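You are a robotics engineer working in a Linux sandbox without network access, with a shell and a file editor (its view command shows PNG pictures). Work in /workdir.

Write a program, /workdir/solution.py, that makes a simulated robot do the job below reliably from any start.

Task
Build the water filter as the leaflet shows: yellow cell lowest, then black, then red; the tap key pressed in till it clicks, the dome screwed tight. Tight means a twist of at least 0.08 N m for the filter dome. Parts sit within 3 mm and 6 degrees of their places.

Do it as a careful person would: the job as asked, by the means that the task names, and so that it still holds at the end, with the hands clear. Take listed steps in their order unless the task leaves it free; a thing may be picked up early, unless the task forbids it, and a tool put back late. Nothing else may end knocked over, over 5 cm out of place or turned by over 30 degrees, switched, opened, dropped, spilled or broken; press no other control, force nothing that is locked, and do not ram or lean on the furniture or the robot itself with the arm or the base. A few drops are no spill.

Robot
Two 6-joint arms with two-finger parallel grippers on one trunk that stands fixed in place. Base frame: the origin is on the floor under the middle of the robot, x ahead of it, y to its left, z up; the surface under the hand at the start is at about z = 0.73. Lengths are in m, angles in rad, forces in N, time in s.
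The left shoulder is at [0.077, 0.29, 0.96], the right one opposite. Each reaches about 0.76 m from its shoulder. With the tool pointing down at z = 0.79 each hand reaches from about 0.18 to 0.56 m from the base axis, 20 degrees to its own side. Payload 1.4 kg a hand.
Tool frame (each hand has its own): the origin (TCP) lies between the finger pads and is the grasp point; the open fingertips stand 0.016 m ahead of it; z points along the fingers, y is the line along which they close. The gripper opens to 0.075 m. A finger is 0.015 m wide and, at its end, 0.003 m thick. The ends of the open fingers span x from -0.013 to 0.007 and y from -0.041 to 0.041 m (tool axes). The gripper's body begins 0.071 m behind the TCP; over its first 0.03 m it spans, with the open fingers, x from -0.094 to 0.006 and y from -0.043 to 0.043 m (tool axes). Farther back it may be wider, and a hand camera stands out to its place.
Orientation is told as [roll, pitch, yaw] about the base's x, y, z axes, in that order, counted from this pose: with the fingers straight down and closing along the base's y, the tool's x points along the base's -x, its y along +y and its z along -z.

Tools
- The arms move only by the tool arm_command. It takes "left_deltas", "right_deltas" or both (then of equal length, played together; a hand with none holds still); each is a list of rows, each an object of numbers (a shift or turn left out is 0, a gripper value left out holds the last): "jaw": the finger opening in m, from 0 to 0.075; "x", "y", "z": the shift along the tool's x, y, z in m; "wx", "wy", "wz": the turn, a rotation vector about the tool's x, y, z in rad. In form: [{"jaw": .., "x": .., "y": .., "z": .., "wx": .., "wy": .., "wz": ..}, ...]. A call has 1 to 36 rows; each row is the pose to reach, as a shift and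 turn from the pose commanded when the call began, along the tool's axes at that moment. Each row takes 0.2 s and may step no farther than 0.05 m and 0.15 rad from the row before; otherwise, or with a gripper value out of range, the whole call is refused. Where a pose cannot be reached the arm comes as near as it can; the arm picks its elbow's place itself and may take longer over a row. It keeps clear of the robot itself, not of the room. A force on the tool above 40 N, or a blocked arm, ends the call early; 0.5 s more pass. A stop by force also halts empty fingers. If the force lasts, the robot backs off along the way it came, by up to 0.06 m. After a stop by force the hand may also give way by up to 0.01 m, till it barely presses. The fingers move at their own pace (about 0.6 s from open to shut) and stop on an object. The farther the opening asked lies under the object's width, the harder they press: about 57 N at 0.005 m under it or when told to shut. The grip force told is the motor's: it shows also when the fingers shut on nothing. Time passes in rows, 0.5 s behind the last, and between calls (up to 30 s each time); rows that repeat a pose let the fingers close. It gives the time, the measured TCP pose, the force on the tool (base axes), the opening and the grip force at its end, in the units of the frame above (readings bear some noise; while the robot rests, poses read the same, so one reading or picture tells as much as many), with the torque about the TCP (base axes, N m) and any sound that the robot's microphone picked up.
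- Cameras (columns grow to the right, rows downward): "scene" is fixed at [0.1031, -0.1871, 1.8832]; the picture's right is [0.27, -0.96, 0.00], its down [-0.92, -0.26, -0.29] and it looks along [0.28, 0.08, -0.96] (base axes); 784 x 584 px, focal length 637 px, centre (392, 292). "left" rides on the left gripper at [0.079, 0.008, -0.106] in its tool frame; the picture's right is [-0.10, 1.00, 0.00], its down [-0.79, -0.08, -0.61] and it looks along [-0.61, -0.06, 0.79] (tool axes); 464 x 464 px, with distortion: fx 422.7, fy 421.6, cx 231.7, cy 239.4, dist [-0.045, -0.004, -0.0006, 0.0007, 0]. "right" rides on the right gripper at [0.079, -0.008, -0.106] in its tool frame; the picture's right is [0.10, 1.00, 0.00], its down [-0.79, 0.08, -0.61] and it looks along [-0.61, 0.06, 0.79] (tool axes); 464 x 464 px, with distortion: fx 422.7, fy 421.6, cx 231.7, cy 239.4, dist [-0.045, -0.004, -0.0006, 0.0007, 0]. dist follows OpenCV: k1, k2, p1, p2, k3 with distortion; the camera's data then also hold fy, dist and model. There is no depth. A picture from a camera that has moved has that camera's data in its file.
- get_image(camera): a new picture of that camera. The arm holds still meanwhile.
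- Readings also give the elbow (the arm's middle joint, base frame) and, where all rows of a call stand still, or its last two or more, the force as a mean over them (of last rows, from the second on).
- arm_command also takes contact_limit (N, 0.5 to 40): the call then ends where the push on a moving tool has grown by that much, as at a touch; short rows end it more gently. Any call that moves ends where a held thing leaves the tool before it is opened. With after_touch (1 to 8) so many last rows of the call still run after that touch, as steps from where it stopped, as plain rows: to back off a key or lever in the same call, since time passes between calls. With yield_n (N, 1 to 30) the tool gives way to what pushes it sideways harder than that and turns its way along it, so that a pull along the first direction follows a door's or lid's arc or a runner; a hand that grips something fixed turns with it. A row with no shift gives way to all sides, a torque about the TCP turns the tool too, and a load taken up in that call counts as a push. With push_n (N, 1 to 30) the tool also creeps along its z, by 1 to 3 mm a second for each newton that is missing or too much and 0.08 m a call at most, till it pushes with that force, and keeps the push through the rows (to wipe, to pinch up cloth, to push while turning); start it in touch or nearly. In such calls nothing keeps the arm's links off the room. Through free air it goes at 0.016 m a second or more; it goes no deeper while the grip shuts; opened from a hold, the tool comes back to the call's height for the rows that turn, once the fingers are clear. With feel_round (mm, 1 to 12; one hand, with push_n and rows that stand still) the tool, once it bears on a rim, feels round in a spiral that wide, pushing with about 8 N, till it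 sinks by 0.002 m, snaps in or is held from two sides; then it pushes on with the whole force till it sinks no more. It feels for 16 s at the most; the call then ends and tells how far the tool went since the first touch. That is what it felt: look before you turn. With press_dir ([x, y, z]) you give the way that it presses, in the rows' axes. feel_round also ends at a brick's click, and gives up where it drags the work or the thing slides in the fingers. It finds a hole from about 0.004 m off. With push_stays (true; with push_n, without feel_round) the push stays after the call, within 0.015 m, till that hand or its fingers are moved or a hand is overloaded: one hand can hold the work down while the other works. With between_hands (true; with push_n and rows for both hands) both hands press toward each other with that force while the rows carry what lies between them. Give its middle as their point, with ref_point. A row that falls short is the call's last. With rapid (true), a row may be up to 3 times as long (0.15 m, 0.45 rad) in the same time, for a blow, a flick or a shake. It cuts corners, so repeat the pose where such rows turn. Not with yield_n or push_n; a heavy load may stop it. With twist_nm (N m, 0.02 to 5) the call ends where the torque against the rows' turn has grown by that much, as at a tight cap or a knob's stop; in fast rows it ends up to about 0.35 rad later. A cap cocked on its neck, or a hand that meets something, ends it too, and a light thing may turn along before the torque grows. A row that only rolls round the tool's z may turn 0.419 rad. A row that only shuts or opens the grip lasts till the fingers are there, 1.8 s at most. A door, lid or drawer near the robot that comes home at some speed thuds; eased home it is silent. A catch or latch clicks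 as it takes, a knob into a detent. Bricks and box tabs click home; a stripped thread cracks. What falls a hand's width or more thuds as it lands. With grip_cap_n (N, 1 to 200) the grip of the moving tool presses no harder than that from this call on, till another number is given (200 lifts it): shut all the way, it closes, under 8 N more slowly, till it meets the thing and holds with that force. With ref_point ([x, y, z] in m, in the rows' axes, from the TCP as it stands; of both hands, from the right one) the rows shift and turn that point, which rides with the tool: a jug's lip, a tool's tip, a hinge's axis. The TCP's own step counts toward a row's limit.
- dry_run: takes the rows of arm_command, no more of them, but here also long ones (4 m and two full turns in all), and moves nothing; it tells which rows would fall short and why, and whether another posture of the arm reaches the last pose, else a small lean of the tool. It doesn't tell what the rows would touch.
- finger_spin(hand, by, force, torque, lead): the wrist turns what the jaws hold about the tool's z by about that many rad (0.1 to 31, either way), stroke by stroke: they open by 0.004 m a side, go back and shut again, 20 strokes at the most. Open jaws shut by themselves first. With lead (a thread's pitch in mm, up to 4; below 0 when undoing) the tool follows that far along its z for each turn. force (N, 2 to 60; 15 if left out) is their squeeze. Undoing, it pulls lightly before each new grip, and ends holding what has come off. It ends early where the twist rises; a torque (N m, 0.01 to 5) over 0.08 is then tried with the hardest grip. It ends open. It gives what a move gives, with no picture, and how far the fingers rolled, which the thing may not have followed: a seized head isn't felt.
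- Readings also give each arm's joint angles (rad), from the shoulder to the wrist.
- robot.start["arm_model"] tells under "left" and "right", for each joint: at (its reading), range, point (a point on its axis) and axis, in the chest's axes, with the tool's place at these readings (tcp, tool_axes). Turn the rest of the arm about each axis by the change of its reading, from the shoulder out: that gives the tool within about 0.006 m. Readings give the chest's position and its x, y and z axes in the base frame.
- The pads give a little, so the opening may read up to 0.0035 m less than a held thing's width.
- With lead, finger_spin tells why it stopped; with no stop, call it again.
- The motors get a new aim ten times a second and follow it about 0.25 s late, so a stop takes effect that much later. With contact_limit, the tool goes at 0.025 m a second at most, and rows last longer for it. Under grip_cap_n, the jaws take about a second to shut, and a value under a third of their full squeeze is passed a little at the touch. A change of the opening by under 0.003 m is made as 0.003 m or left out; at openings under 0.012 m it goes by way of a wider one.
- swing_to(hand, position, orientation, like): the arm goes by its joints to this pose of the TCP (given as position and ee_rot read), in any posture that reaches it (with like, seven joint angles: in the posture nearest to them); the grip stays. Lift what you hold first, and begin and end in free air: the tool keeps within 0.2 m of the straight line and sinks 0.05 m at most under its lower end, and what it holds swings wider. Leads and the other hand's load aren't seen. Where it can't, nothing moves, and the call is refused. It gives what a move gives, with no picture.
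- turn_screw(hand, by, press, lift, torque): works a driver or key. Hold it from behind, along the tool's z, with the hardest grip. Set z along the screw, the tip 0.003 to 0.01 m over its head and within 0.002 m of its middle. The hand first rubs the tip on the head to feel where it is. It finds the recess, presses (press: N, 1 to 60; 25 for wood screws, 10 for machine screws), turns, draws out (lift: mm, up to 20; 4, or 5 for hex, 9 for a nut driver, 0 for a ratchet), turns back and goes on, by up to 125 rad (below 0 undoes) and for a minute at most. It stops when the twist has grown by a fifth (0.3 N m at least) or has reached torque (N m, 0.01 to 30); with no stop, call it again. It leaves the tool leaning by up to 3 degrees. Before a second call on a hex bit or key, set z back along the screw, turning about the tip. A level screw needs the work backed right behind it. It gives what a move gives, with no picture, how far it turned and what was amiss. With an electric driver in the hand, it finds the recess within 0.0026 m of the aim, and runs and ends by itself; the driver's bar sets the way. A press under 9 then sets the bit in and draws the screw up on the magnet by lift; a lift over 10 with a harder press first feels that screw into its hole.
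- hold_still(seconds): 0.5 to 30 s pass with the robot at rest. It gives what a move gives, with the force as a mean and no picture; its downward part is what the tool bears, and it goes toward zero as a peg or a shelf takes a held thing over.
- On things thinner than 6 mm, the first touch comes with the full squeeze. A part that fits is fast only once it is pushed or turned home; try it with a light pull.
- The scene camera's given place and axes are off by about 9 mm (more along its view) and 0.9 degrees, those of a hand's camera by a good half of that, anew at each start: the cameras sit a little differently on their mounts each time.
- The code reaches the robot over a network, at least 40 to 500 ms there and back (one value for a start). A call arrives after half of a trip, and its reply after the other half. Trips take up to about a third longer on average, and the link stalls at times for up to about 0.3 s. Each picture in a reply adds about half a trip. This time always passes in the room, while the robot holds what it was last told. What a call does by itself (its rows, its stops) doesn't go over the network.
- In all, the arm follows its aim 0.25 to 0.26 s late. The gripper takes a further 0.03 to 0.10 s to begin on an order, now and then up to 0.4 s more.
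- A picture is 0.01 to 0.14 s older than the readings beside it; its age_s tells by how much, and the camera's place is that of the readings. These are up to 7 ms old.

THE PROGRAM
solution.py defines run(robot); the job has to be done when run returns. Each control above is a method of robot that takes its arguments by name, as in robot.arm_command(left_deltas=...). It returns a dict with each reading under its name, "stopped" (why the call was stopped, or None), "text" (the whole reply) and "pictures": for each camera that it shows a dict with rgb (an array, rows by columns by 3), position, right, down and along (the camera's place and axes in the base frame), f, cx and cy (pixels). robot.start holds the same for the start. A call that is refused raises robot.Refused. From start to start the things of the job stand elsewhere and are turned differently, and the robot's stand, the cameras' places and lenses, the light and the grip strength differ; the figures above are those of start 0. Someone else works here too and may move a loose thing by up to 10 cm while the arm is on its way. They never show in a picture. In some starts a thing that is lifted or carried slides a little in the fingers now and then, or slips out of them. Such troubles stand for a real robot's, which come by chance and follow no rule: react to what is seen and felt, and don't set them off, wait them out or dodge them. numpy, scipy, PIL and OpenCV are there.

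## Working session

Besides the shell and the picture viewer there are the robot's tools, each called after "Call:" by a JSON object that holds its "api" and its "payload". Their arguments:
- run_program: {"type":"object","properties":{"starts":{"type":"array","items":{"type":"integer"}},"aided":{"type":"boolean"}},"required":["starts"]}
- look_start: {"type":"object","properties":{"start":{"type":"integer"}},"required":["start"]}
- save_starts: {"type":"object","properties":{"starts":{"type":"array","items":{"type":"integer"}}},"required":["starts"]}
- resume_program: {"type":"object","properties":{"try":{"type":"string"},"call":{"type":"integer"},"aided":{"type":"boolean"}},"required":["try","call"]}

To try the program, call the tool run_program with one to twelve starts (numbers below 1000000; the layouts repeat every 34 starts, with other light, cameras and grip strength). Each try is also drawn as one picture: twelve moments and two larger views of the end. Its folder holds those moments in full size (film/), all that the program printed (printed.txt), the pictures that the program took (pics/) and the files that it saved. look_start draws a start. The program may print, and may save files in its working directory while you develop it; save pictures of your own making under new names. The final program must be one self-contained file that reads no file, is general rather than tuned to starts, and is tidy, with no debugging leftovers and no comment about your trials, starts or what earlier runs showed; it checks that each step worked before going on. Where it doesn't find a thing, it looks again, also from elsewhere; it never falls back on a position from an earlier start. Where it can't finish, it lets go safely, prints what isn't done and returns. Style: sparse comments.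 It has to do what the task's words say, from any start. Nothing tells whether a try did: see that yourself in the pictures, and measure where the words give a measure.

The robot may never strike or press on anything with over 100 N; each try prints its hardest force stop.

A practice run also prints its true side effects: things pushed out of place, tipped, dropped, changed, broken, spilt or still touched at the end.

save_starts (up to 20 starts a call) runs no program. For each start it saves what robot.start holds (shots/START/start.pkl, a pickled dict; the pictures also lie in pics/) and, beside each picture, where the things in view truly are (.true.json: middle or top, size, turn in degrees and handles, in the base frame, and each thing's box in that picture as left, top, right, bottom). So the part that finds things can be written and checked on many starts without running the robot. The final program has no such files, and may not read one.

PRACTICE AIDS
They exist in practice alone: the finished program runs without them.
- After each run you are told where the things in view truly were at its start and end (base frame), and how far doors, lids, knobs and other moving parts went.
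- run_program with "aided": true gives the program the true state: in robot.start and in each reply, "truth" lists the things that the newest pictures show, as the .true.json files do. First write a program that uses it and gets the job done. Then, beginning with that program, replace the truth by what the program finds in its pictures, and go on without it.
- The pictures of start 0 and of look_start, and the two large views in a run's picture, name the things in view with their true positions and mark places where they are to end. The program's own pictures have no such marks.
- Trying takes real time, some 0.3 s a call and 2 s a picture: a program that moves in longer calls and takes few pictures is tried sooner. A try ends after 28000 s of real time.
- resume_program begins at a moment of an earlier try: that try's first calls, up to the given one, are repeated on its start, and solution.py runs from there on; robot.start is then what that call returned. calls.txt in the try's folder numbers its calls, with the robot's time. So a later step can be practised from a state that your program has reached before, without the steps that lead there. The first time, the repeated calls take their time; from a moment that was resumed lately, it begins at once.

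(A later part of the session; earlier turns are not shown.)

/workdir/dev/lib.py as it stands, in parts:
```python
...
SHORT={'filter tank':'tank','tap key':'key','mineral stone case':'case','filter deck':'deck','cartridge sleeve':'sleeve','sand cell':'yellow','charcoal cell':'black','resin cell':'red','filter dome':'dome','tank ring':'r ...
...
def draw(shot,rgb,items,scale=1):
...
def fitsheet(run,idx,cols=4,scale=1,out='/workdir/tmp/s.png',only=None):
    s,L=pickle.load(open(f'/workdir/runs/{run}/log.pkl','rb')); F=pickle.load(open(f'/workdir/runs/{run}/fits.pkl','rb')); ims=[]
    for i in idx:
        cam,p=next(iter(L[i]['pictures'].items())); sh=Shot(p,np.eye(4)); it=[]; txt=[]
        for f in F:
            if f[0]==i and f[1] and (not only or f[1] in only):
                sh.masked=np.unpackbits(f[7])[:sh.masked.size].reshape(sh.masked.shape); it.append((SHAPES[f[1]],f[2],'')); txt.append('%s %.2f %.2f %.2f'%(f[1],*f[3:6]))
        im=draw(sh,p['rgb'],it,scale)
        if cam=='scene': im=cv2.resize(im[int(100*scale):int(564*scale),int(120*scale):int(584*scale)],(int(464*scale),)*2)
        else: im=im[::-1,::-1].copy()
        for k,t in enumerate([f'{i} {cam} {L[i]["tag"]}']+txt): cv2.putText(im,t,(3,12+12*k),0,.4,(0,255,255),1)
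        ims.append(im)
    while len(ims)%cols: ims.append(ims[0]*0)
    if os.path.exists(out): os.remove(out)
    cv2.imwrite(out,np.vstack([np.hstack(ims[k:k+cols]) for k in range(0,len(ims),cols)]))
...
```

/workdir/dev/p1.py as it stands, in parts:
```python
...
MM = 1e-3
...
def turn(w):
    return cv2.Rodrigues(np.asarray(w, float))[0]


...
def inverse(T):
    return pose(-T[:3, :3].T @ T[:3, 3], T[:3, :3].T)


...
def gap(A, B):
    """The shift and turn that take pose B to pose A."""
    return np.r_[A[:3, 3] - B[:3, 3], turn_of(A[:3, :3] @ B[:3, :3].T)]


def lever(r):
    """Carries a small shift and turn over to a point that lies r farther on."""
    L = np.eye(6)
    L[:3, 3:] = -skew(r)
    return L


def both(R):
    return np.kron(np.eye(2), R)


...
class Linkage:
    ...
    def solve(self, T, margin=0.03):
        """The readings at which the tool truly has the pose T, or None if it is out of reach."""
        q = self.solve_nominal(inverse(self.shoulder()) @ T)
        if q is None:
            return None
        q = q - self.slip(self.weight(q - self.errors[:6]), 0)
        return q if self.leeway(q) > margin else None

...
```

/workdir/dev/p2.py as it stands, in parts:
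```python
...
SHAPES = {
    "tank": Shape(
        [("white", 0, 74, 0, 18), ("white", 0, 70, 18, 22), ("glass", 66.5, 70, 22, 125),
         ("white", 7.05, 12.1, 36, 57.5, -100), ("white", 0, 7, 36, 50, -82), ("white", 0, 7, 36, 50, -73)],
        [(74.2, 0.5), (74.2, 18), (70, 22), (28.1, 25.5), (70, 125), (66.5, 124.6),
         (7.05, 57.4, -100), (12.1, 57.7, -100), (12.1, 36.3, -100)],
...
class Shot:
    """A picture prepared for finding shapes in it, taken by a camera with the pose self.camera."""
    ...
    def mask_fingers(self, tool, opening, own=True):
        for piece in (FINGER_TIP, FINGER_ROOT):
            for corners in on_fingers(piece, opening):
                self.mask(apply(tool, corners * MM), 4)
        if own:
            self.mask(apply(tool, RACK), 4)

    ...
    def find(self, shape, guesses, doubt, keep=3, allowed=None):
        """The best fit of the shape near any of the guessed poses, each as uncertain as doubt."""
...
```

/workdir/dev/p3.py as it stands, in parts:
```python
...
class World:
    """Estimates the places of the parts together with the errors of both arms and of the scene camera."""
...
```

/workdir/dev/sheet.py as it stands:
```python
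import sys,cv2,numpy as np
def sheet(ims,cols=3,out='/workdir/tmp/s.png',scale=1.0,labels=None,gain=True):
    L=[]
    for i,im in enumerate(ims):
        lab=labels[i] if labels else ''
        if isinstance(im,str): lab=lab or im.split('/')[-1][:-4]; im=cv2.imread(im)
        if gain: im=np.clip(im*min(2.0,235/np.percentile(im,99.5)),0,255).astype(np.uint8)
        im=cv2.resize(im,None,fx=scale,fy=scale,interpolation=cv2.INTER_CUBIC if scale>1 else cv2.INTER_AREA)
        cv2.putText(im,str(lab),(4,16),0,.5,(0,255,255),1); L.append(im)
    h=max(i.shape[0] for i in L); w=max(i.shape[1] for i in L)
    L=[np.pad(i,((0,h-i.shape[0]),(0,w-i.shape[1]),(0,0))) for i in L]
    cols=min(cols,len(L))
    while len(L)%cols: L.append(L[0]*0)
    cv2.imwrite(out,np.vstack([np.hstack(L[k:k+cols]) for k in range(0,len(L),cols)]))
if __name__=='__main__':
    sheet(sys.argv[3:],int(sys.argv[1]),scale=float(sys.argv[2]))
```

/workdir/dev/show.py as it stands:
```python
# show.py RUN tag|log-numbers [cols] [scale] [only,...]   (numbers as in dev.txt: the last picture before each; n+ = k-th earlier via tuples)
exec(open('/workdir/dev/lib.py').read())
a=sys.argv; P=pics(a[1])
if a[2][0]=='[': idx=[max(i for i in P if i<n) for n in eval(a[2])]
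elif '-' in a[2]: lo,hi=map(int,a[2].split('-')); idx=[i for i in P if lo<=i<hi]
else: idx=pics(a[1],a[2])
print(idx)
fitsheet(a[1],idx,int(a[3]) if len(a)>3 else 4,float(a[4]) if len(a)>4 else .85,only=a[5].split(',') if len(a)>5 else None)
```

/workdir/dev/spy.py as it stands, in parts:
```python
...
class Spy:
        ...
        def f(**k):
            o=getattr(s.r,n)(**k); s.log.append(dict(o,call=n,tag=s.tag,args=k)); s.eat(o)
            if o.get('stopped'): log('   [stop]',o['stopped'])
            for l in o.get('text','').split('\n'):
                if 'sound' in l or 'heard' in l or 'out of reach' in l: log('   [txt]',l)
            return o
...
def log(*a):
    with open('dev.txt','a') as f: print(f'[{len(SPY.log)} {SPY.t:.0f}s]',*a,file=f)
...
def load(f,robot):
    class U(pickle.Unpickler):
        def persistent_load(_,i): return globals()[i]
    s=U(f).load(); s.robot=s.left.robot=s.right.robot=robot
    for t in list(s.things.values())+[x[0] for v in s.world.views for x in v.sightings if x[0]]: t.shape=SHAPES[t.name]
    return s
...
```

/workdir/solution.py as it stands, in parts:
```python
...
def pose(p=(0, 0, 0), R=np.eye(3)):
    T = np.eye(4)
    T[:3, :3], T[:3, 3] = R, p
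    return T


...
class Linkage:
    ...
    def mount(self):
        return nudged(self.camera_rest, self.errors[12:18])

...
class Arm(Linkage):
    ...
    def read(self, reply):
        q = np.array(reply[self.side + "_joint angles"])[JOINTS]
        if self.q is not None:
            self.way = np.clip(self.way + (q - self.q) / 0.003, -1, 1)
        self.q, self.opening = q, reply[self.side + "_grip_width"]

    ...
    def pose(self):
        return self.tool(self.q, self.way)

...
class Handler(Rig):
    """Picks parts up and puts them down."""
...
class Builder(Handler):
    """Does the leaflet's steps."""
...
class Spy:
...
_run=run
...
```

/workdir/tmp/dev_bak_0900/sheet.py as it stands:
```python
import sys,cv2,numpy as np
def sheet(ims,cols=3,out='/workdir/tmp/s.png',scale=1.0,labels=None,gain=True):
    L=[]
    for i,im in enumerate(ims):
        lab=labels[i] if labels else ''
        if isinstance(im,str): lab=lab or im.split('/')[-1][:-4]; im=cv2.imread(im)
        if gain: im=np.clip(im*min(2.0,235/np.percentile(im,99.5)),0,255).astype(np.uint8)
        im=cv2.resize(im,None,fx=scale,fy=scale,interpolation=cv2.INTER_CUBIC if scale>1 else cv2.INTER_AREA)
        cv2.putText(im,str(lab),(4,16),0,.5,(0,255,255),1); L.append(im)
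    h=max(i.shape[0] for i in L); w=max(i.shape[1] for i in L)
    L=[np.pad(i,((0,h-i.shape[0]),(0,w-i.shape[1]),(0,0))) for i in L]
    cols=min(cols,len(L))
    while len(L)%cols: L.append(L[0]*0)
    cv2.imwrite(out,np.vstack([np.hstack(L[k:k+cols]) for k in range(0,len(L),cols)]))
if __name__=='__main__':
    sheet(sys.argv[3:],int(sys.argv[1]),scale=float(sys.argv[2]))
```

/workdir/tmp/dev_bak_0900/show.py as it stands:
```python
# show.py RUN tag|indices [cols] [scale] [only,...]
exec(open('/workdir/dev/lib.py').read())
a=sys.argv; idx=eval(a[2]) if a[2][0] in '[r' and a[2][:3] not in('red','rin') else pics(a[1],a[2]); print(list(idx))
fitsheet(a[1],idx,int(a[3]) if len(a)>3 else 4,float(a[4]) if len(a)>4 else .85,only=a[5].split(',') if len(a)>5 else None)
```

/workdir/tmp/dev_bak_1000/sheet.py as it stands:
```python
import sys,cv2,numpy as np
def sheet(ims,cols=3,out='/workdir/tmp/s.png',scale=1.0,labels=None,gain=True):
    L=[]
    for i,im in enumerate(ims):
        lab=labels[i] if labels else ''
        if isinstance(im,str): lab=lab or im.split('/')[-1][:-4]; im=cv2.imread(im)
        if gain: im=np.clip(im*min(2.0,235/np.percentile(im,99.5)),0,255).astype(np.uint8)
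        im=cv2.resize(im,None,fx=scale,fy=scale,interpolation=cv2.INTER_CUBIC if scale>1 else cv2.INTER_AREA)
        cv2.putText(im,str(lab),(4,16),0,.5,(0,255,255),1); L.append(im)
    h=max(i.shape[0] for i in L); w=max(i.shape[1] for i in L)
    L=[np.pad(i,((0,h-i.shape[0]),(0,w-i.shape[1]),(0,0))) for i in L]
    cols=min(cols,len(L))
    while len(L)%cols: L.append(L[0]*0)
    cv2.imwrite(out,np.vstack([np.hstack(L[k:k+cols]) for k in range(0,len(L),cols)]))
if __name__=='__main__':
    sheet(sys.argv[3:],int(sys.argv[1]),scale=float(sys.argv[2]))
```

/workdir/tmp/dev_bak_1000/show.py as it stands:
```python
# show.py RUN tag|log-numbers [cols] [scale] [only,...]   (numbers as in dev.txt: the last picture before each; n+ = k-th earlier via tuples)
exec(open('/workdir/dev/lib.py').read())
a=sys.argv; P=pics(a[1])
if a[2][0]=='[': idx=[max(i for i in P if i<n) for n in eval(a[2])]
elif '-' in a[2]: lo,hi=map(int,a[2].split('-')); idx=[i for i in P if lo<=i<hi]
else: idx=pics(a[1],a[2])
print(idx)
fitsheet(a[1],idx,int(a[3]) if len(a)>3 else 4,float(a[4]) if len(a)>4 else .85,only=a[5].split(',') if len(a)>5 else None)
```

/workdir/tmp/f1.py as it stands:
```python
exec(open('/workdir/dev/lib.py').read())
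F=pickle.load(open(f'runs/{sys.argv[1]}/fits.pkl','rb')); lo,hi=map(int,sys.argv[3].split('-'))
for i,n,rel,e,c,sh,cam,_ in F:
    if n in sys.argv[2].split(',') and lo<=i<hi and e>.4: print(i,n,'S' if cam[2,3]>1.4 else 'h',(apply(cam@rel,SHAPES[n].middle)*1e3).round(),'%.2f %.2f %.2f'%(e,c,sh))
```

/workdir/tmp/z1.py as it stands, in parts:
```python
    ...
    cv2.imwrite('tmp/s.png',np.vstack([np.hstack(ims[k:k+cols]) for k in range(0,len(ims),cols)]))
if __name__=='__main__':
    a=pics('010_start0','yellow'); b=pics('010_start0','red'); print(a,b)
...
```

```bash
cd /workdir && python dev/show.py 014_start8 "[100,102,104,122,123,126]" 3 0.9 && cp tmp/s.png tmp/s1.png; python tmp/f1.py 014_start8 deck,case 99-127; python - <<'EOF'
import pickle
for r in ('014_start8',):
  s,L=pickle.load(open(f'/workdir/runs/{r}/log.pkl','rb'))
  for i in list(range(98,106))+list(range(117,128)):
    print(i,L[i]['call'],[(t['name'][-4:],t['centre'],t['tilt']) for t in L[i].get('truth',[]) if t['name'] in('filter deck','mineral stone case')], L[i].get('left_grasp_force'))
s,L=pickle.load(open(f'/workdir/runs/014_start6/log.pkl','rb')); last=None
for i,l in enumerate(L):
    for t in l.get('truth',[]):
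        if t['name']=='filter tank' and (t['centre'],t['yaw'])!=last: last=(t['centre'],t['yaw']); print(i,l['tag'],last)
EOF
```

```text
[99, 101, 103, 121, 122, 125]
99 case h [324.  14. 789.] 0.77 0.80 0.81
101 case h [471.   0. 909.] 0.67 0.53 0.81
103 case h [472.  -1. 805.] 0.70 0.53 0.80
110 case h [476.  -1. 785.] 0.95 0.07 0.27
113 deck h [379. 175. 755.] 0.92 0.99 0.16
113 case h [475.   1. 786.] 0.76 0.58 0.73
115 deck S [380. 175. 756.] 0.80 0.94 1.00
115 case S [474.   1. 787.] 0.80 0.48 1.00
117 deck h [380. 175. 755.] 0.85 0.86 0.78
121 deck S [378. 177. 780.] 0.82 0.89 0.37
121 case S [474.   1. 787.] 0.80 0.48 1.00
122 case h [474.   2. 786.] 0.79 0.86 0.15
98 arm_command [('case', [0.329, 0.014, 0.79], 1), ('deck', [0.385, 0.175, 0.755], 0)] 54.0
99 get_image [('case', [0.329, 0.014, 0.79], 1), ('deck', [0.385, 0.175, 0.755], 0)] None
100 arm_command [('case', [0.475, 0.001, 0.909], 6), ('deck', [0.385, 0.175, 0.755], 0)] 53.7
101 get_image [('case', [0.476, 0.001, 0.91], 6), ('deck', [0.385, 0.175, 0.755], 0)] None
102 arm_command [('case', [0.476, 0.0, 0.805], 7), ('deck', [0.385, 0.175, 0.755], 0)] 53.6
103 get_image [('case', [0.476, 0.0, 0.805], 7), ('deck', [0.385, 0.175, 0.755], 0)] None
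104 arm_command [('case', [0.479, 0.0, 0.788], 0), ('deck', [0.385, 0.175, 0.755], 0)] 53.3
105 arm_command [('case', [0.478, 0.001, 0.792], 1), ('deck', [0.385, 0.175, 0.755], 0)] 53.7
117 get_image [('case', [0.48, 0.001, 0.787], 0), ('deck', [0.385, 0.175, 0.755], 0)] None
118 arm_command [('case', [0.48, 0.001, 0.787], 0), ('deck', [0.385, 0.175, 0.755], 0)] 0.2
119 arm_command [('case', [0.48, 0.001, 0.787], 0), ('deck', [0.385, 0.175, 0.756], 0)] 54.4
120 arm_command [('case', [0.48, 0.001, 0.787], 0), ('deck', [0.382, 0.177, 0.782], 1)] 54.2
121 get_image [('case', [0.48, 0.001, 0.787], 0), ('deck', [0.382, 0.177, 0.782], 1)] None
122 get_image [('case', [0.48, 0.001, 0.787], 0), ('deck', [0.382, 0.177, 0.782], 1)] None
123 arm_command [('case', [0.48, 0.001, 0.787], 0), ('deck', [0.377, 0.179, 0.86], 2)] 54.1
124 arm_command [('case', [0.48, 0.001, 0.787], 0), ('deck', [0.358, 0.192, 0.798], 15)] 54.2
125 get_image [('case', [0.48, 0.001, 0.787], 0), ('deck', [0.359, 0.192, 0.798], 15)] None
126 arm_command [('case', [0.48, 0.001, 0.787], 0), ('deck', [0.367, 0.191, 0.762], 6)] 54.0
127 arm_command [('case', [0.48, 0.001, 0.787], 0), ('deck', [0.367, 0.191, 0.762], 6)] 53.4
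4  ([0.411, 0.05, 0.804], -90.0)
68 key ([0.411, 0.05, 0.805], -90.0)
70 key ([0.411, 0.05, 0.804], -90.0)
74 key ([0.417, 0.051, 0.804], -90.0)
214 dome ([0.417, 0.051, 0.804], -91.0)
261 screw ([0.417, 0.05, 0.804], -91.0)
262 screw ([0.417, 0.051, 0.804], -91.0)
264 screw ([0.417, 0.05, 0.804], -91.0)
301 screw ([0.417, 0.051, 0.804], -91.0)Traceback (most recent call last):
  File "/workdir/dev/show.py", line 8, in <module>
    fitsheet(a[1],idx,int(a[3]) if len(a)>3 else 4,float(a[4]) if len(a)>4 else .85,only=a[5].split(',') if len(a)>5 else None)
    ~~~~~~~~^^^^^^^^^^^^^^^^^^^^^^^^^^^^^^^^^^^^^^^^^^^^^^^^^^^^^^^^^^^^^^^^^^^^^^^^^^^^^^^^^^^^^^^^^^^^^^^^^^^^^^^^^^^^^^^^^^^
  File "<string>", line 58, in fitsheet
    return _nx.concatenate(arrs, 1, dtype=dtype, casting=casting)
           ~~~~~~~~~~~~~~~^^^^^^^^^^^^^^^^^^^^^^^^^^^^^^^^^^^^^^^
ValueError: all the input array dimensions except for the concatenation axis must match exactly, but along dimension 0, the array at index 0 has size 417 and the array at index 1 has size 418
```

View /workdir/tmp/s1.png

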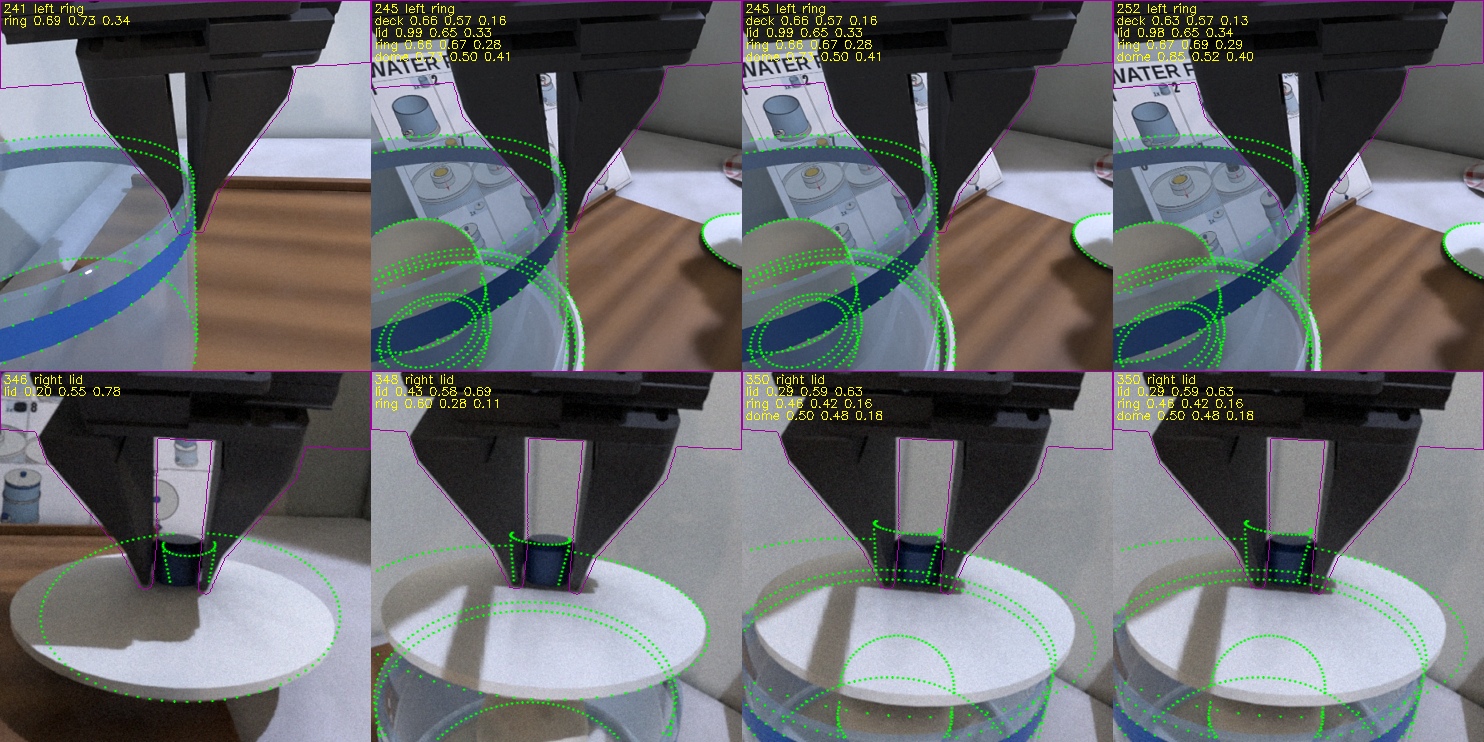

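```bash
cd /workdir && sed -i 's/(int(464\*scale),)\*2)/(round(464*scale),)*2)/' dev/lib.py && rm -f tmp/s1.png && python dev/show.py 014_start8 "[100,102,104,122,123,126]" 3 1
```

```text
[99, 101, 103, 121, 122, 125]
```

View /workdir/tmp/s.png

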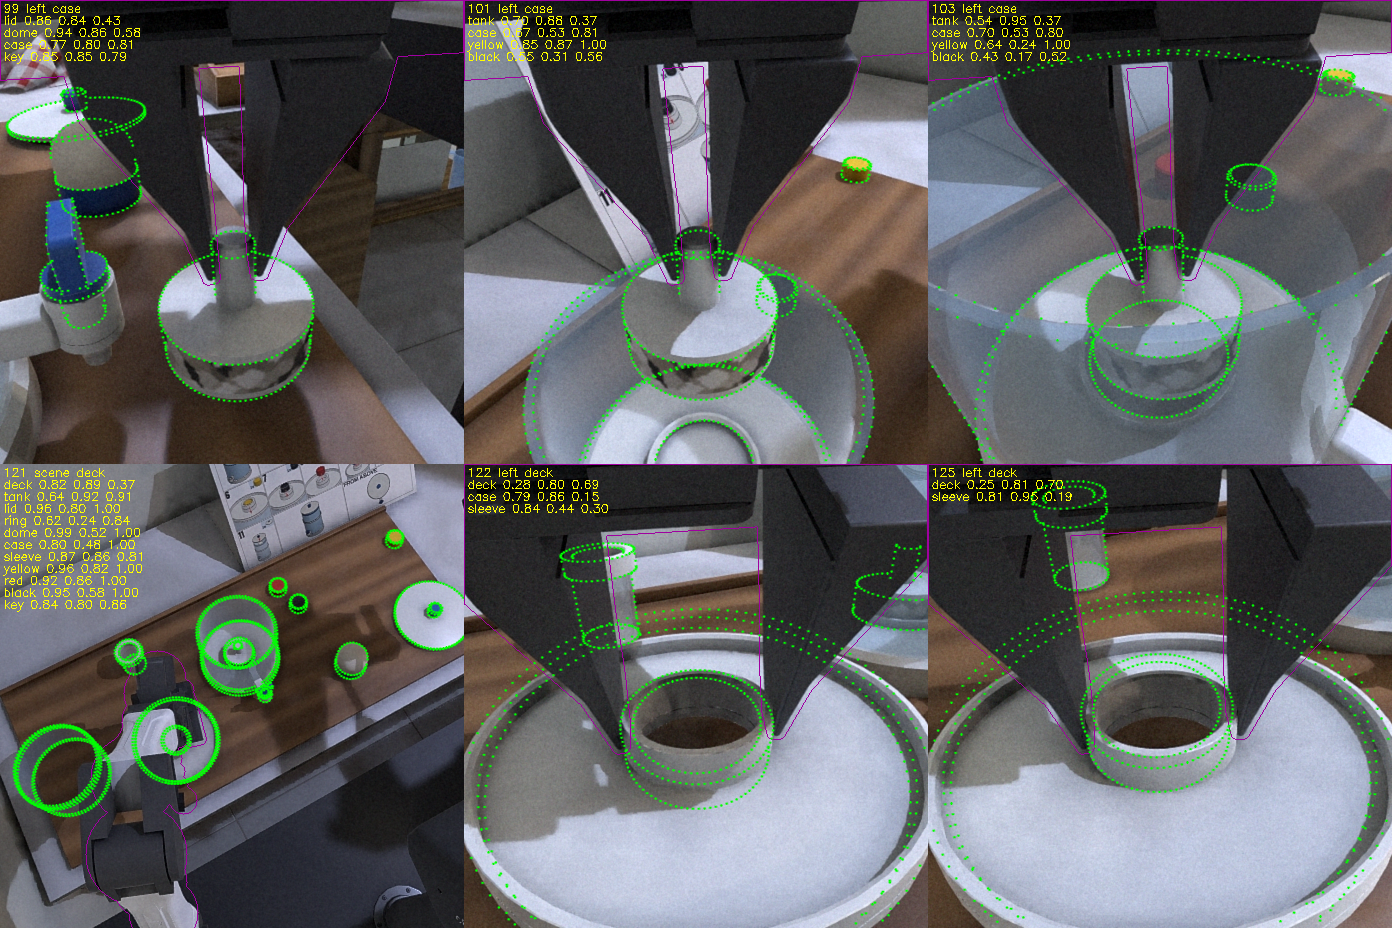

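```bash
cd /workdir && python - <<'EOF'
import pickle
s,L=pickle.load(open(f'/workdir/runs/014_start6/log.pkl','rb'))
for i in range(64,76):
    l=L[i]; print(i,l['call'],l.get('t'),[(t['name'][-4:],t['centre'],t['tilt']) for t in l.get('truth',[]) if t['name'] in('filter tank','tap key')], l.get('left_position'),l.get('left_wrist_force'),l.get('left_grip_width'), len(l['args'].get('left_deltas',[])))
EOF
python dev/show.py 014_start5 "[131,133]" 2 1; cp tmp/s.png tmp/a.png; python dev/show.py 014_start15 "203-229" 4 1; python - <<'EOF'
import cv2,numpy as np
a=cv2.imread('/workdir/tmp/a.png'); b=cv2.imread('/workdir/tmp/s.png')
c=np.zeros((464,1856,3),np.uint8); c[:,:928]=a; c[:,928:]=b[:464,:928]
cv2.imwrite('/workdir/tmp/s.png',np.vstack([c,np.hstack([b[:464,928:],b[464:928,:928]])]))
EOF
```

```text
64 arm_command 137.4 [(' key', [0.33, 0.049, 0.821], 0), ('tank', [0.411, 0.05, 0.804], 0)] [0.3336, 0.0489, 0.8429] [0.3, -0.8, 0.6] 0.0071 6
65 arm_command 140.8 [(' key', [0.33, 0.05, 0.81], 1), ('tank', [0.411, 0.05, 0.804], 0)] [0.3322, 0.0484, 0.8308] [-1.2, 0.5, 3.9] 0.0071 14
66 arm_command 142.0 [(' key', [0.33, 0.05, 0.809], 1), ('tank', [0.411, 0.05, 0.804], 0)] [0.3334, 0.0496, 0.8301] [-0.9, -0.1, 5.9] 0.0071 3
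67 arm_command 143.2 [(' key', [0.33, 0.05, 0.808], 0), ('tank', [0.411, 0.05, 0.804], 0)] [0.3332, 0.05, 0.8289] [0.0, -1.6, 9.3] 0.0071 3
68 arm_command 144.4 [(' key', [0.33, 0.05, 0.808], 0), ('tank', [0.411, 0.05, 0.805], 0)] [0.3318, 0.0489, 0.8281] [-0.6, 1.4, 10.5] 0.0071 3
69 arm_command 145.6 [(' key', [0.33, 0.05, 0.804], 1), ('tank', [0.411, 0.05, 0.805], 0)] [0.3327, 0.0496, 0.8242] [-0.6, -1.2, 12.0] 0.0071 3
70 arm_command 146.6 [(' key', [0.33, 0.05, 0.804], 1), ('tank', [0.411, 0.05, 0.804], 0)] [0.334, 0.0501, 0.8252] [-1.4, -0.5, 4.2] 0.0071 2
71 arm_command 148.0 [(' key', [0.33, 0.05, 0.804], 0), ('tank', [0.411, 0.05, 0.804], 0)] [0.3321, 0.0515, 0.8239] [1.3, -0.1, -0.6] 0.0139 4
72 arm_command 149.4 [(' key', [0.33, 0.05, 0.804], 1), ('tank', [0.411, 0.05, 0.804], 0)] [0.331, 0.0546, 0.8675] [-0.2, 0.6, -1.1] 0.0139 4
73 get_image None [(' key', [0.33, 0.05, 0.804], 1), ('tank', [0.411, 0.05, 0.804], 0)] None None None 0
74 arm_command 152.2 [(' key', [0.335, 0.051, 0.804], 1), ('tank', [0.417, 0.051, 0.804], 0)] [0.3186, 0.1071, 0.9183] [0.7, -0.9, 0.8] 0.0751 8
75 get_image None [(' key', [0.335, 0.051, 0.804], 1), ('tank', [0.417, 0.051, 0.804], 0)] None None None 0
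[130, 132]
[205, 207, 209, 213, 215, 217, 219, 227]
```

View /workdir/tmp/s.png

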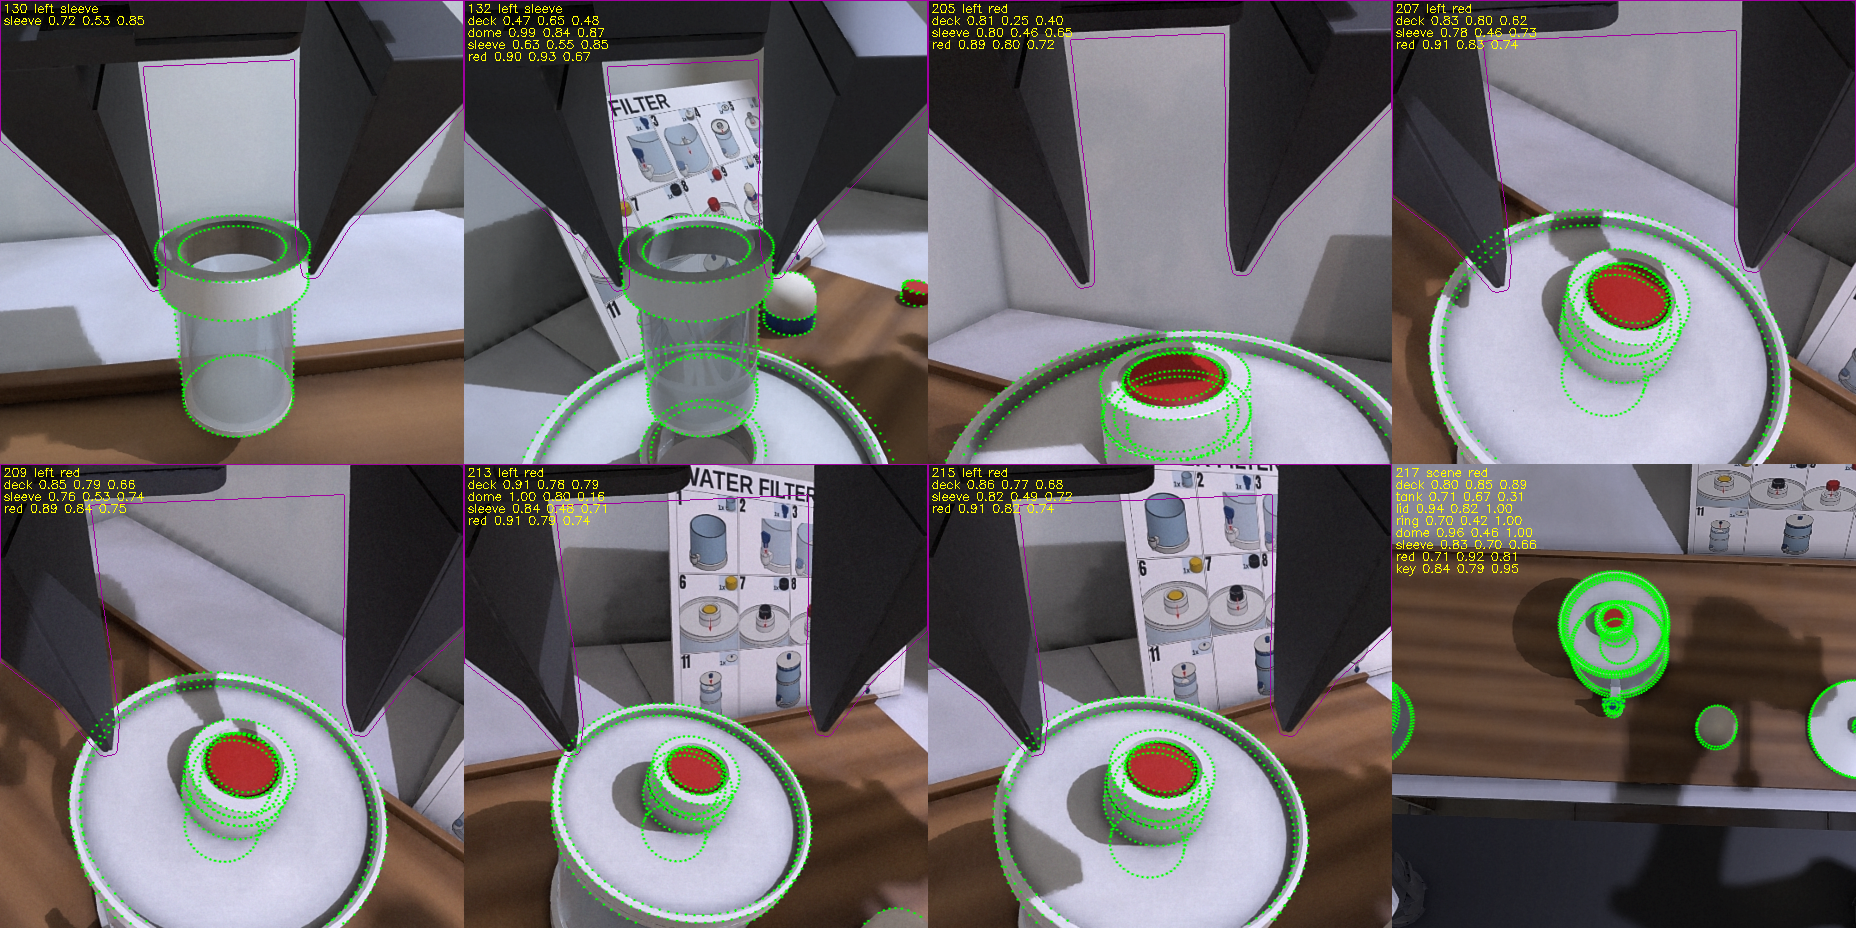

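```bash
cd /workdir && cat > dev/hook.py <<'EOF'
# hooked(run, install): replays a run's own solution.py on its logged replies; install(module, robot, out) may wrap methods and append to out
import types,copy
def hooked(run,install,n=10**9):
    start,L=pickle.load(open(f'/workdir/runs/{run}/log.pkl','rb')); cwd=os.getcwd(); d=f'/workdir/tmp/rep{os.getpid()}'; os.makedirs(d,exist_ok=True); os.chdir(d)
    m=types.ModuleType('old'); sys.modules['old']=m; exec(compile(open(f'/workdir/runs/{run}/solution.py').read(),'old','exec'),m.__dict__); out=[]
    class Halt(BaseException): pass
    class R:
        Refused=type('Refused',(Exception,),{}); i=0
        def __getattr__(s,name):
            def g(**k):
                if s.i>=min(n,len(L)): raise Halt
                o=L[s.i]; s.i+=1; assert o['call']==name,(s.i,name); return o
            return g
    r=R(); r.start=start; r.L=L; install(m,r,out); m.SPY=m.Spy(r)
    try: m._run(m.SPY)
    except Halt: pass
    except AssertionError as e: print('diverged',run,e)
    os.chdir(cwd); os.system('rm -rf '+d); return out
EOF
cat > tmp/g1.py <<'EOF'
exec(open('/workdir/dev/lib.py').read()); exec(open('/workdir/dev/hook.py').read())
def install(m,r,out):
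    g0=m.Handler.gauge
    def g(s,arm,cams):
        k=[i for i,c in enumerate(cams) if c is arm]; rec=None
        if k: 
            l=r.L[r.i+k[0]]; slot=s.world.slots[arm][12:18]
            rec=dict(name=arm.held.name,i=r.i+k[0],pic=l['pictures'][arm.side],truth=[t for t in l['truth'] if SHORT.get(t['name'])==arm.held.name],mount=arm.mount(),hand=arm.pose,assumed=arm.held.assumed.copy(),before=arm.held.pose.copy(),opening=arm.opening,md=s.world.doubt[np.ix_(slot,slot)],things=[(n,t.pose) for n,t in s.things.items()],first=not hasattr(arm.held,'orig'))
            if not hasattr(arm.held,'orig'): arm.held.orig=arm.held.assumed.copy()
            rec['orig']=arm.held.orig
        res=g0(s,arm,cams)
        if rec: rec['after']=arm.held.pose.copy(); out.append(rec)
        return res
    m.Handler.gauge=g; m.Builder.gauge=g
for run in sys.argv[1:]: pickle.dump(hooked(run,install),open(f'tmp/gauge_{run}.pkl','wb'))
EOF
(python tmp/g1.py 014_start0 014_start5 014_start6 > tmp/o1.txt 2>&1 &  python tmp/g1.py 014_start8 014_start15 014_start16 > tmp/o2.txt 2>&1; wait); tail -n 3 tmp/o1.txt tmp/o2.txt; ls -la tmp/gauge_*
```

```text
==> tmp/o1.txt <==
the tank is not where it was; trying again
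the dome slipped out of the fingers; trying again

==> tmp/o2.txt <==
the deck slipped out of the fingers; trying again
the red does not sit right; trying again
the red did not come to lie well in the fingers; trying again
-rw-r--r-- 1 agent agent 22079554 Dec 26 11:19 tmp/gauge_014_start0.pkl
-rw-r--r-- 1 agent agent 22079554 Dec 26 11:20 tmp/gauge_014_start15.pkl
-rw-r--r-- 1 agent agent 22728893 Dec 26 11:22 tmp/gauge_014_start16.pkl
-rw-r--r-- 1 agent agent 25326573 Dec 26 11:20 tmp/gauge_014_start5.pkl
-rw-r--r-- 1 agent agent 22079554 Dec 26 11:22 tmp/gauge_014_start6.pkl
-rw-r--r-- 1 agent agent 16884841 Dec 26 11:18 tmp/gauge_014_start8.pkl
```

```bash
cd /workdir && cat > tmp/g2.py <<'EOF'
exec(open('/workdir/dev/lib.py').read())
def prep(r):
    hand=r['hand']; sh=Shot(r['pic'],hand@r['mount']); sh.mask_fingers(hand,r['opening']); sh.screens=[(SHAPES[n],T) for n,T in r['things']]; return sh,hand
if __name__=='__main__':
  for run in sys.argv[1:]:
    print('##',run); last=None; line=''
    for r in pickle.load(open(f'tmp/gauge_{run}.pkl','rb')):
        sh,hand=prep(r); A=r['orig']; shape=SHAPES[r['name']]; t0=time.time()
        L=both(hand[:3,:3])@lever(A[:3,3]-0.01*Z); floor=np.diag(World.FIT_NOISE**2)*4
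        m1=sh.find(shape,[hand@A],L@Handler.SNUG@L.T*2+floor)
        D=L@np.diag(np.array([4*MM,.4*MM,4*MM,.015,.04,.015])**2)@L.T+floor
        G=[hand@pose(.01*Z)@pose(R=turn(Y*a))@pose(-.01*Z)@A for a in (0,-.06,.06,-.12,.12,-.2,.2,-.3,.3)]
        m2=sh.find(shape,G,D,keep=9)
        def d(m): 
            if m.pose is None: return 'none'
            g=gap(inverse(hand)@m.pose,A); g=np.linalg.solve(lever(A[:3,3]-0.01*Z),g); return '%.2f(%.1f,%.1f,%d)'%(m.edges,g[0]*1e3,g[2]*1e3,g[4]*1e3)
        if r['first']: print(line); line='%s %d:'%(r['name'],r['i'])
        line+=' '+d(m1)+('/'+d(m2) if abs(m2.edges-m1.edges)>.025 else '')
    print(line)
EOF
(python tmp/g2.py 014_start0 014_start5 014_start6 > tmp/o1.txt 2>&1 &  python tmp/g2.py 014_start8 014_start15 014_start16 > tmp/o2.txt 2>&1; wait); cat tmp/o1.txt tmp/o2.txt | grep -v '^$'
```

```text
## 014_start0
key 41: 0.77(1.1,-0.8,22) 0.76(0.7,0.2,44) 0.78(0.5,0.3,39)
key 55: 0.83(-0.2,0.3,-3)/0.92(-0.7,1.0,4) 0.88(-0.4,0.6,-1) 0.81(0.0,-0.3,-3) 0.76(-0.3,0.2,4)
case 80: 0.93(-0.8,0.2,4) 0.82(-1.0,0.6,3) 0.74(-0.9,0.4,3)
deck 103: 0.76(-1.2,-0.7,0) 0.74(-1.2,-0.7,0) 0.76(-1.2,-0.7,-6)
sleeve 125: 0.74(-0.1,-0.8,6) 0.65(-0.1,-0.6,6) 0.67(-0.1,-0.6,6)
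yellow 145: 0.77(-0.1,-0.3,-2) 0.88(0.1,-0.4,-2) 0.85(-0.2,-0.1,-4)
black 164: 0.83(-0.3,0.3,2) 0.77(-0.3,0.4,0) 0.76(-0.7,0.9,-3)
red 187: 0.84(-1.6,0.8,2) 0.90(-0.9,-0.2,4) 0.86(-1.1,0.1,2)
dome 206: 0.95(0.1,0.1,-15) 0.95(-0.1,0.1,-21) 0.95(-0.1,0.2,-21)
ring 335: 0.45(1.5,-2.4,2)/0.56(2.9,-2.6,-4) 0.35(1.4,3.4,32)/0.56(2.8,-2.4,-4) 0.57(1.1,-1.8,7)/0.69(2.7,-2.2,-4)
lid 360: 0.92(-1.4,0.5,3) 0.83(-1.3,0.5,4) 0.85(-1.3,0.5,5)
## 014_start5
key 42: 0.81(0.9,-1.6,-34)/0.84(1.0,-2.6,-59) 0.85(0.7,-0.4,8) 0.76(0.7,-0.6,0)
key 58: 0.83(-0.4,-0.1,4) 0.85(-0.4,-0.2,5) 0.77(0.4,-1.7,7) 0.77(0.3,-1.3,1)
case 85: 0.91(-0.5,0.1,0) 0.85(-0.6,0.4,0) 0.70(-0.5,0.4,0)
deck 106: 0.81(0.3,0.0,0) 0.70(0.3,0.1,0) 0.67(0.3,0.1,0)
sleeve 130: 0.72(0.5,0.1,16) 0.63(0.4,0.4,11) 0.71(0.5,0.1,9)
sleeve 151: 0.73(-0.0,-0.2,5) 0.62(-0.1,-0.0,10) 0.69(-0.1,-0.0,9)
yellow 168: 0.90(0.7,-1.0,-8) 0.91(0.2,-0.2,-8) 0.92(0.3,-0.4,-7)
black 188: 0.94(-0.1,0.2,-12) 0.91(-0.5,0.8,-12) 0.90(-0.3,0.5,-8)
red 207: 0.95(0.6,0.4,-2) 0.94(0.6,0.4,-32) 0.94(0.6,0.3,-32)
dome 230: 0.97(0.1,0.3,-10)
dome 247: 0.96(0.4,0.6,-12) 0.95(0.3,0.8,-15) 0.98(0.2,0.8,-16)
ring 372: 0.62(1.4,-1.2,0) 0.58(1.5,-1.4,-1) 0.74(1.6,-1.6,0) 0.74(1.5,-1.5,0)
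lid 404: 0.94(-0.2,0.8,2) 0.92(-0.2,0.8,3) 0.91(-0.1,0.7,3)
## 014_start6
key 41: 0.80(1.2,-1.5,14) 0.82(0.8,-1.9,-32)/0.86(1.0,-2.3,-36) 0.69(0.7,-1.1,-3)/0.79(0.8,-2.3,-44)
key 56: 0.77(-0.5,1.1,-11) 0.80(-0.4,1.0,-10) 0.81(0.8,-1.2,-23) 0.78(0.5,-0.6,-22)
case 83: 0.90(0.4,1.1,6) 0.81(0.3,1.2,0) 0.66(0.3,1.3,1)
deck 105: 0.75(0.5,-0.5,-1) 0.69(0.5,-0.6,0) 0.69(0.5,-0.5,0)
sleeve 129: 0.75(0.2,-0.5,6) 0.58(0.0,-0.5,11) 0.58(-0.0,-0.6,10)
yellow 146: 0.89(0.6,-1.4,-13) 0.87(-0.0,-0.2,-8) 0.88(0.0,-0.2,-7)
black 166: 0.93(-0.7,0.0,-6) 0.89(-0.9,0.5,-22) 0.88(-0.8,0.4,-20)
red 185: 0.92(-0.2,0.3,-2) 0.89(-0.5,0.8,-4) 0.89(-0.4,0.7,-2)
dome 206: 0.95(0.0,0.2,-16) 0.96(-0.3,0.4,-19) 0.94(-0.1,0.3,-17)
ring 314: 0.56(1.4,-1.7,-4) 0.37(3.9,2.0,23)/0.59(2.5,0.3,-24) 0.49(2.5,4.1,11)/0.67(2.5,0.7,-25)
lid 342: 0.94(0.0,0.5,2) 0.89(-0.0,0.5,3) 0.91(-0.0,0.5,4)
## 014_start8
key 41: 0.78(0.2,-1.2,-10)/0.82(0.3,-1.7,-25) 0.82(-0.1,-0.3,6)/0.84(-0.0,-0.1,17) 0.81(-0.1,-0.2,7)/0.84(-0.1,-0.0,16)
key 57: 0.83(-0.5,0.8,3) 0.81(-0.7,0.8,7) 0.64(2.8,-0.6,-74)/0.78(0.0,-0.6,17) 0.82(-0.2,-0.3,14)
case 99: 0.82(-0.3,-0.6,0) 0.81(-0.5,-0.2,0) 0.70(-0.6,-0.1,2)
deck 122: 0.78(0.1,0.1,1) 0.85(0.0,0.1,1)
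deck 142: 0.77(-0.3,-0.1,-1) 0.83(-0.3,-0.1,-1)
deck 163: 0.75(-0.3,-0.0,0) 0.85(-0.3,-0.1,0)
deck 183: 0.76(0.1,-0.3,1) 0.82(0.1,-0.3,0)
deck 203: 0.76(0.3,0.0,1) 0.81(0.3,-0.1,1)
deck 223: 0.75(-0.0,-0.1,1) 0.84(-0.0,-0.1,1)
deck 243: 0.75(0.1,-0.4,1) 0.83(0.1,-0.4,2)
deck 263: 0.75(0.3,-0.3,1) 0.83(0.3,-0.4,0)
## 014_start15
key 41: 0.83(-0.7,0.2,-9)/0.86(-0.9,0.5,-11) 0.78(-0.5,0.2,-16) 0.78(-0.5,0.2,-16)
key 56: 0.75(-0.3,0.0,6)/0.80(-0.5,0.6,6) 0.79(-0.4,0.3,8) 0.77(0.5,-1.2,3)/0.81(0.7,-1.8,8) 0.81(0.1,-0.7,9)
case 82: 0.94(-0.3,0.1,3) 0.84(-0.4,0.3,2) 0.72(-0.3,0.2,1)
deck 114: 0.74(-0.0,0.2,-2) 0.68(-0.2,-0.0,4) 0.68(-0.2,-0.0,4)
sleeve 138: 0.78(-0.2,-0.1,5) 0.68(-0.3,-0.2,9) 0.64(-0.3,-0.2,8)
yellow 158: 0.95(-3.7,-1.4,-21) 0.93(-4.1,-0.6,-19) 0.91(-4.0,-0.7,-18)
black 178: 0.84(0.3,0.1,7) 0.85(0.5,-0.3,8) 0.84(0.5,-0.0,6)
red 196: 0.84(-0.1,0.4,-6) 0.86(0.2,0.1,0) 0.85(0.1,0.2,0)
dome 235: 0.91(0.8,-0.5,-7) 0.92(0.6,-0.6,-13) 0.93(0.6,-0.5,-15)
ring 347: 0.60(1.9,-1.4,1) 0.60(1.9,-1.1,0) 0.68(2.0,-1.2,1)
lid 371: 0.92(-1.1,0.3,-2) 0.90(-1.7,0.6,-1) 0.92(-1.7,0.6,-1)
## 014_start16
key 41: 0.79(-0.7,-2.1,-18) 0.78(-0.8,-1.4,0)/0.84(-0.7,-1.1,18) 0.78(-0.8,-1.5,-6)/0.82(-0.7,-1.1,14)
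key 56: 0.86(-0.1,1.6,2) 0.83(0.1,1.1,2)/0.86(-0.5,2.1,9) 0.82(1.1,-0.7,10)/0.84(1.5,-1.4,9) 0.76(0.9,-0.2,5)
case 83: 0.90(-0.7,0.8,8) 0.82(-0.9,1.2,-19) 0.73(-0.9,1.1,-18)
deck 101: 0.80(-0.6,0.1,0) 0.70(-0.6,0.2,0) 0.70(-0.6,0.2,0)
sleeve 126: 0.77(0.1,-0.6,10) 0.55(0.1,-0.3,7) 0.59(0.2,-0.4,4)
yellow 146: 0.89(-0.8,-0.3,-4) 0.92(-1.1,0.2,-7) 0.90(-1.0,0.1,-5)
black 168: 0.82(0.2,0.0,-7) 0.90(0.0,0.3,-6) 0.88(0.0,0.3,-5)
red 186: 0.91(0.1,0.0,-8) 0.96(-0.1,0.3,-7) 0.94(0.1,0.0,-4)
dome 209: 0.91(0.3,-0.2,-12) 0.95(0.1,-0.2,-21) 0.95(0.0,-0.1,-22) 0.95(0.2,-0.3,-18)
ring 328: 0.59(2.1,-2.1,1) 0.53(2.1,-1.9,0)/0.58(2.9,-2.7,0) 0.75(2.3,-2.3,1)
lid 352: 0.95(-1.3,0.6,-1) 0.87(-1.3,0.7,1) 0.86(-1.3,0.7,1)
```

```bash
cd /workdir && cat > tmp/g3.py <<'EOF'
__name__='x'; exec(open('/workdir/tmp/g2.py').read())
ims=[]
for run,k in (('014_start0',0),('014_start15',2)):
    r=[r for r in pickle.load(open(f'tmp/gauge_{run}.pkl','rb')) if r['name']=='ring'][k]
    sh,hand=prep(r); sh.screens=[]; ims.append(draw(sh,r['pic']['rgb'],[(SHAPES['ring'],hand@r['orig'],'')],2)[::-1,::-1])
cv2.imwrite('tmp/s.png',np.hstack(ims))
EOF
python tmp/g3.py
```

```text
(no output)
```

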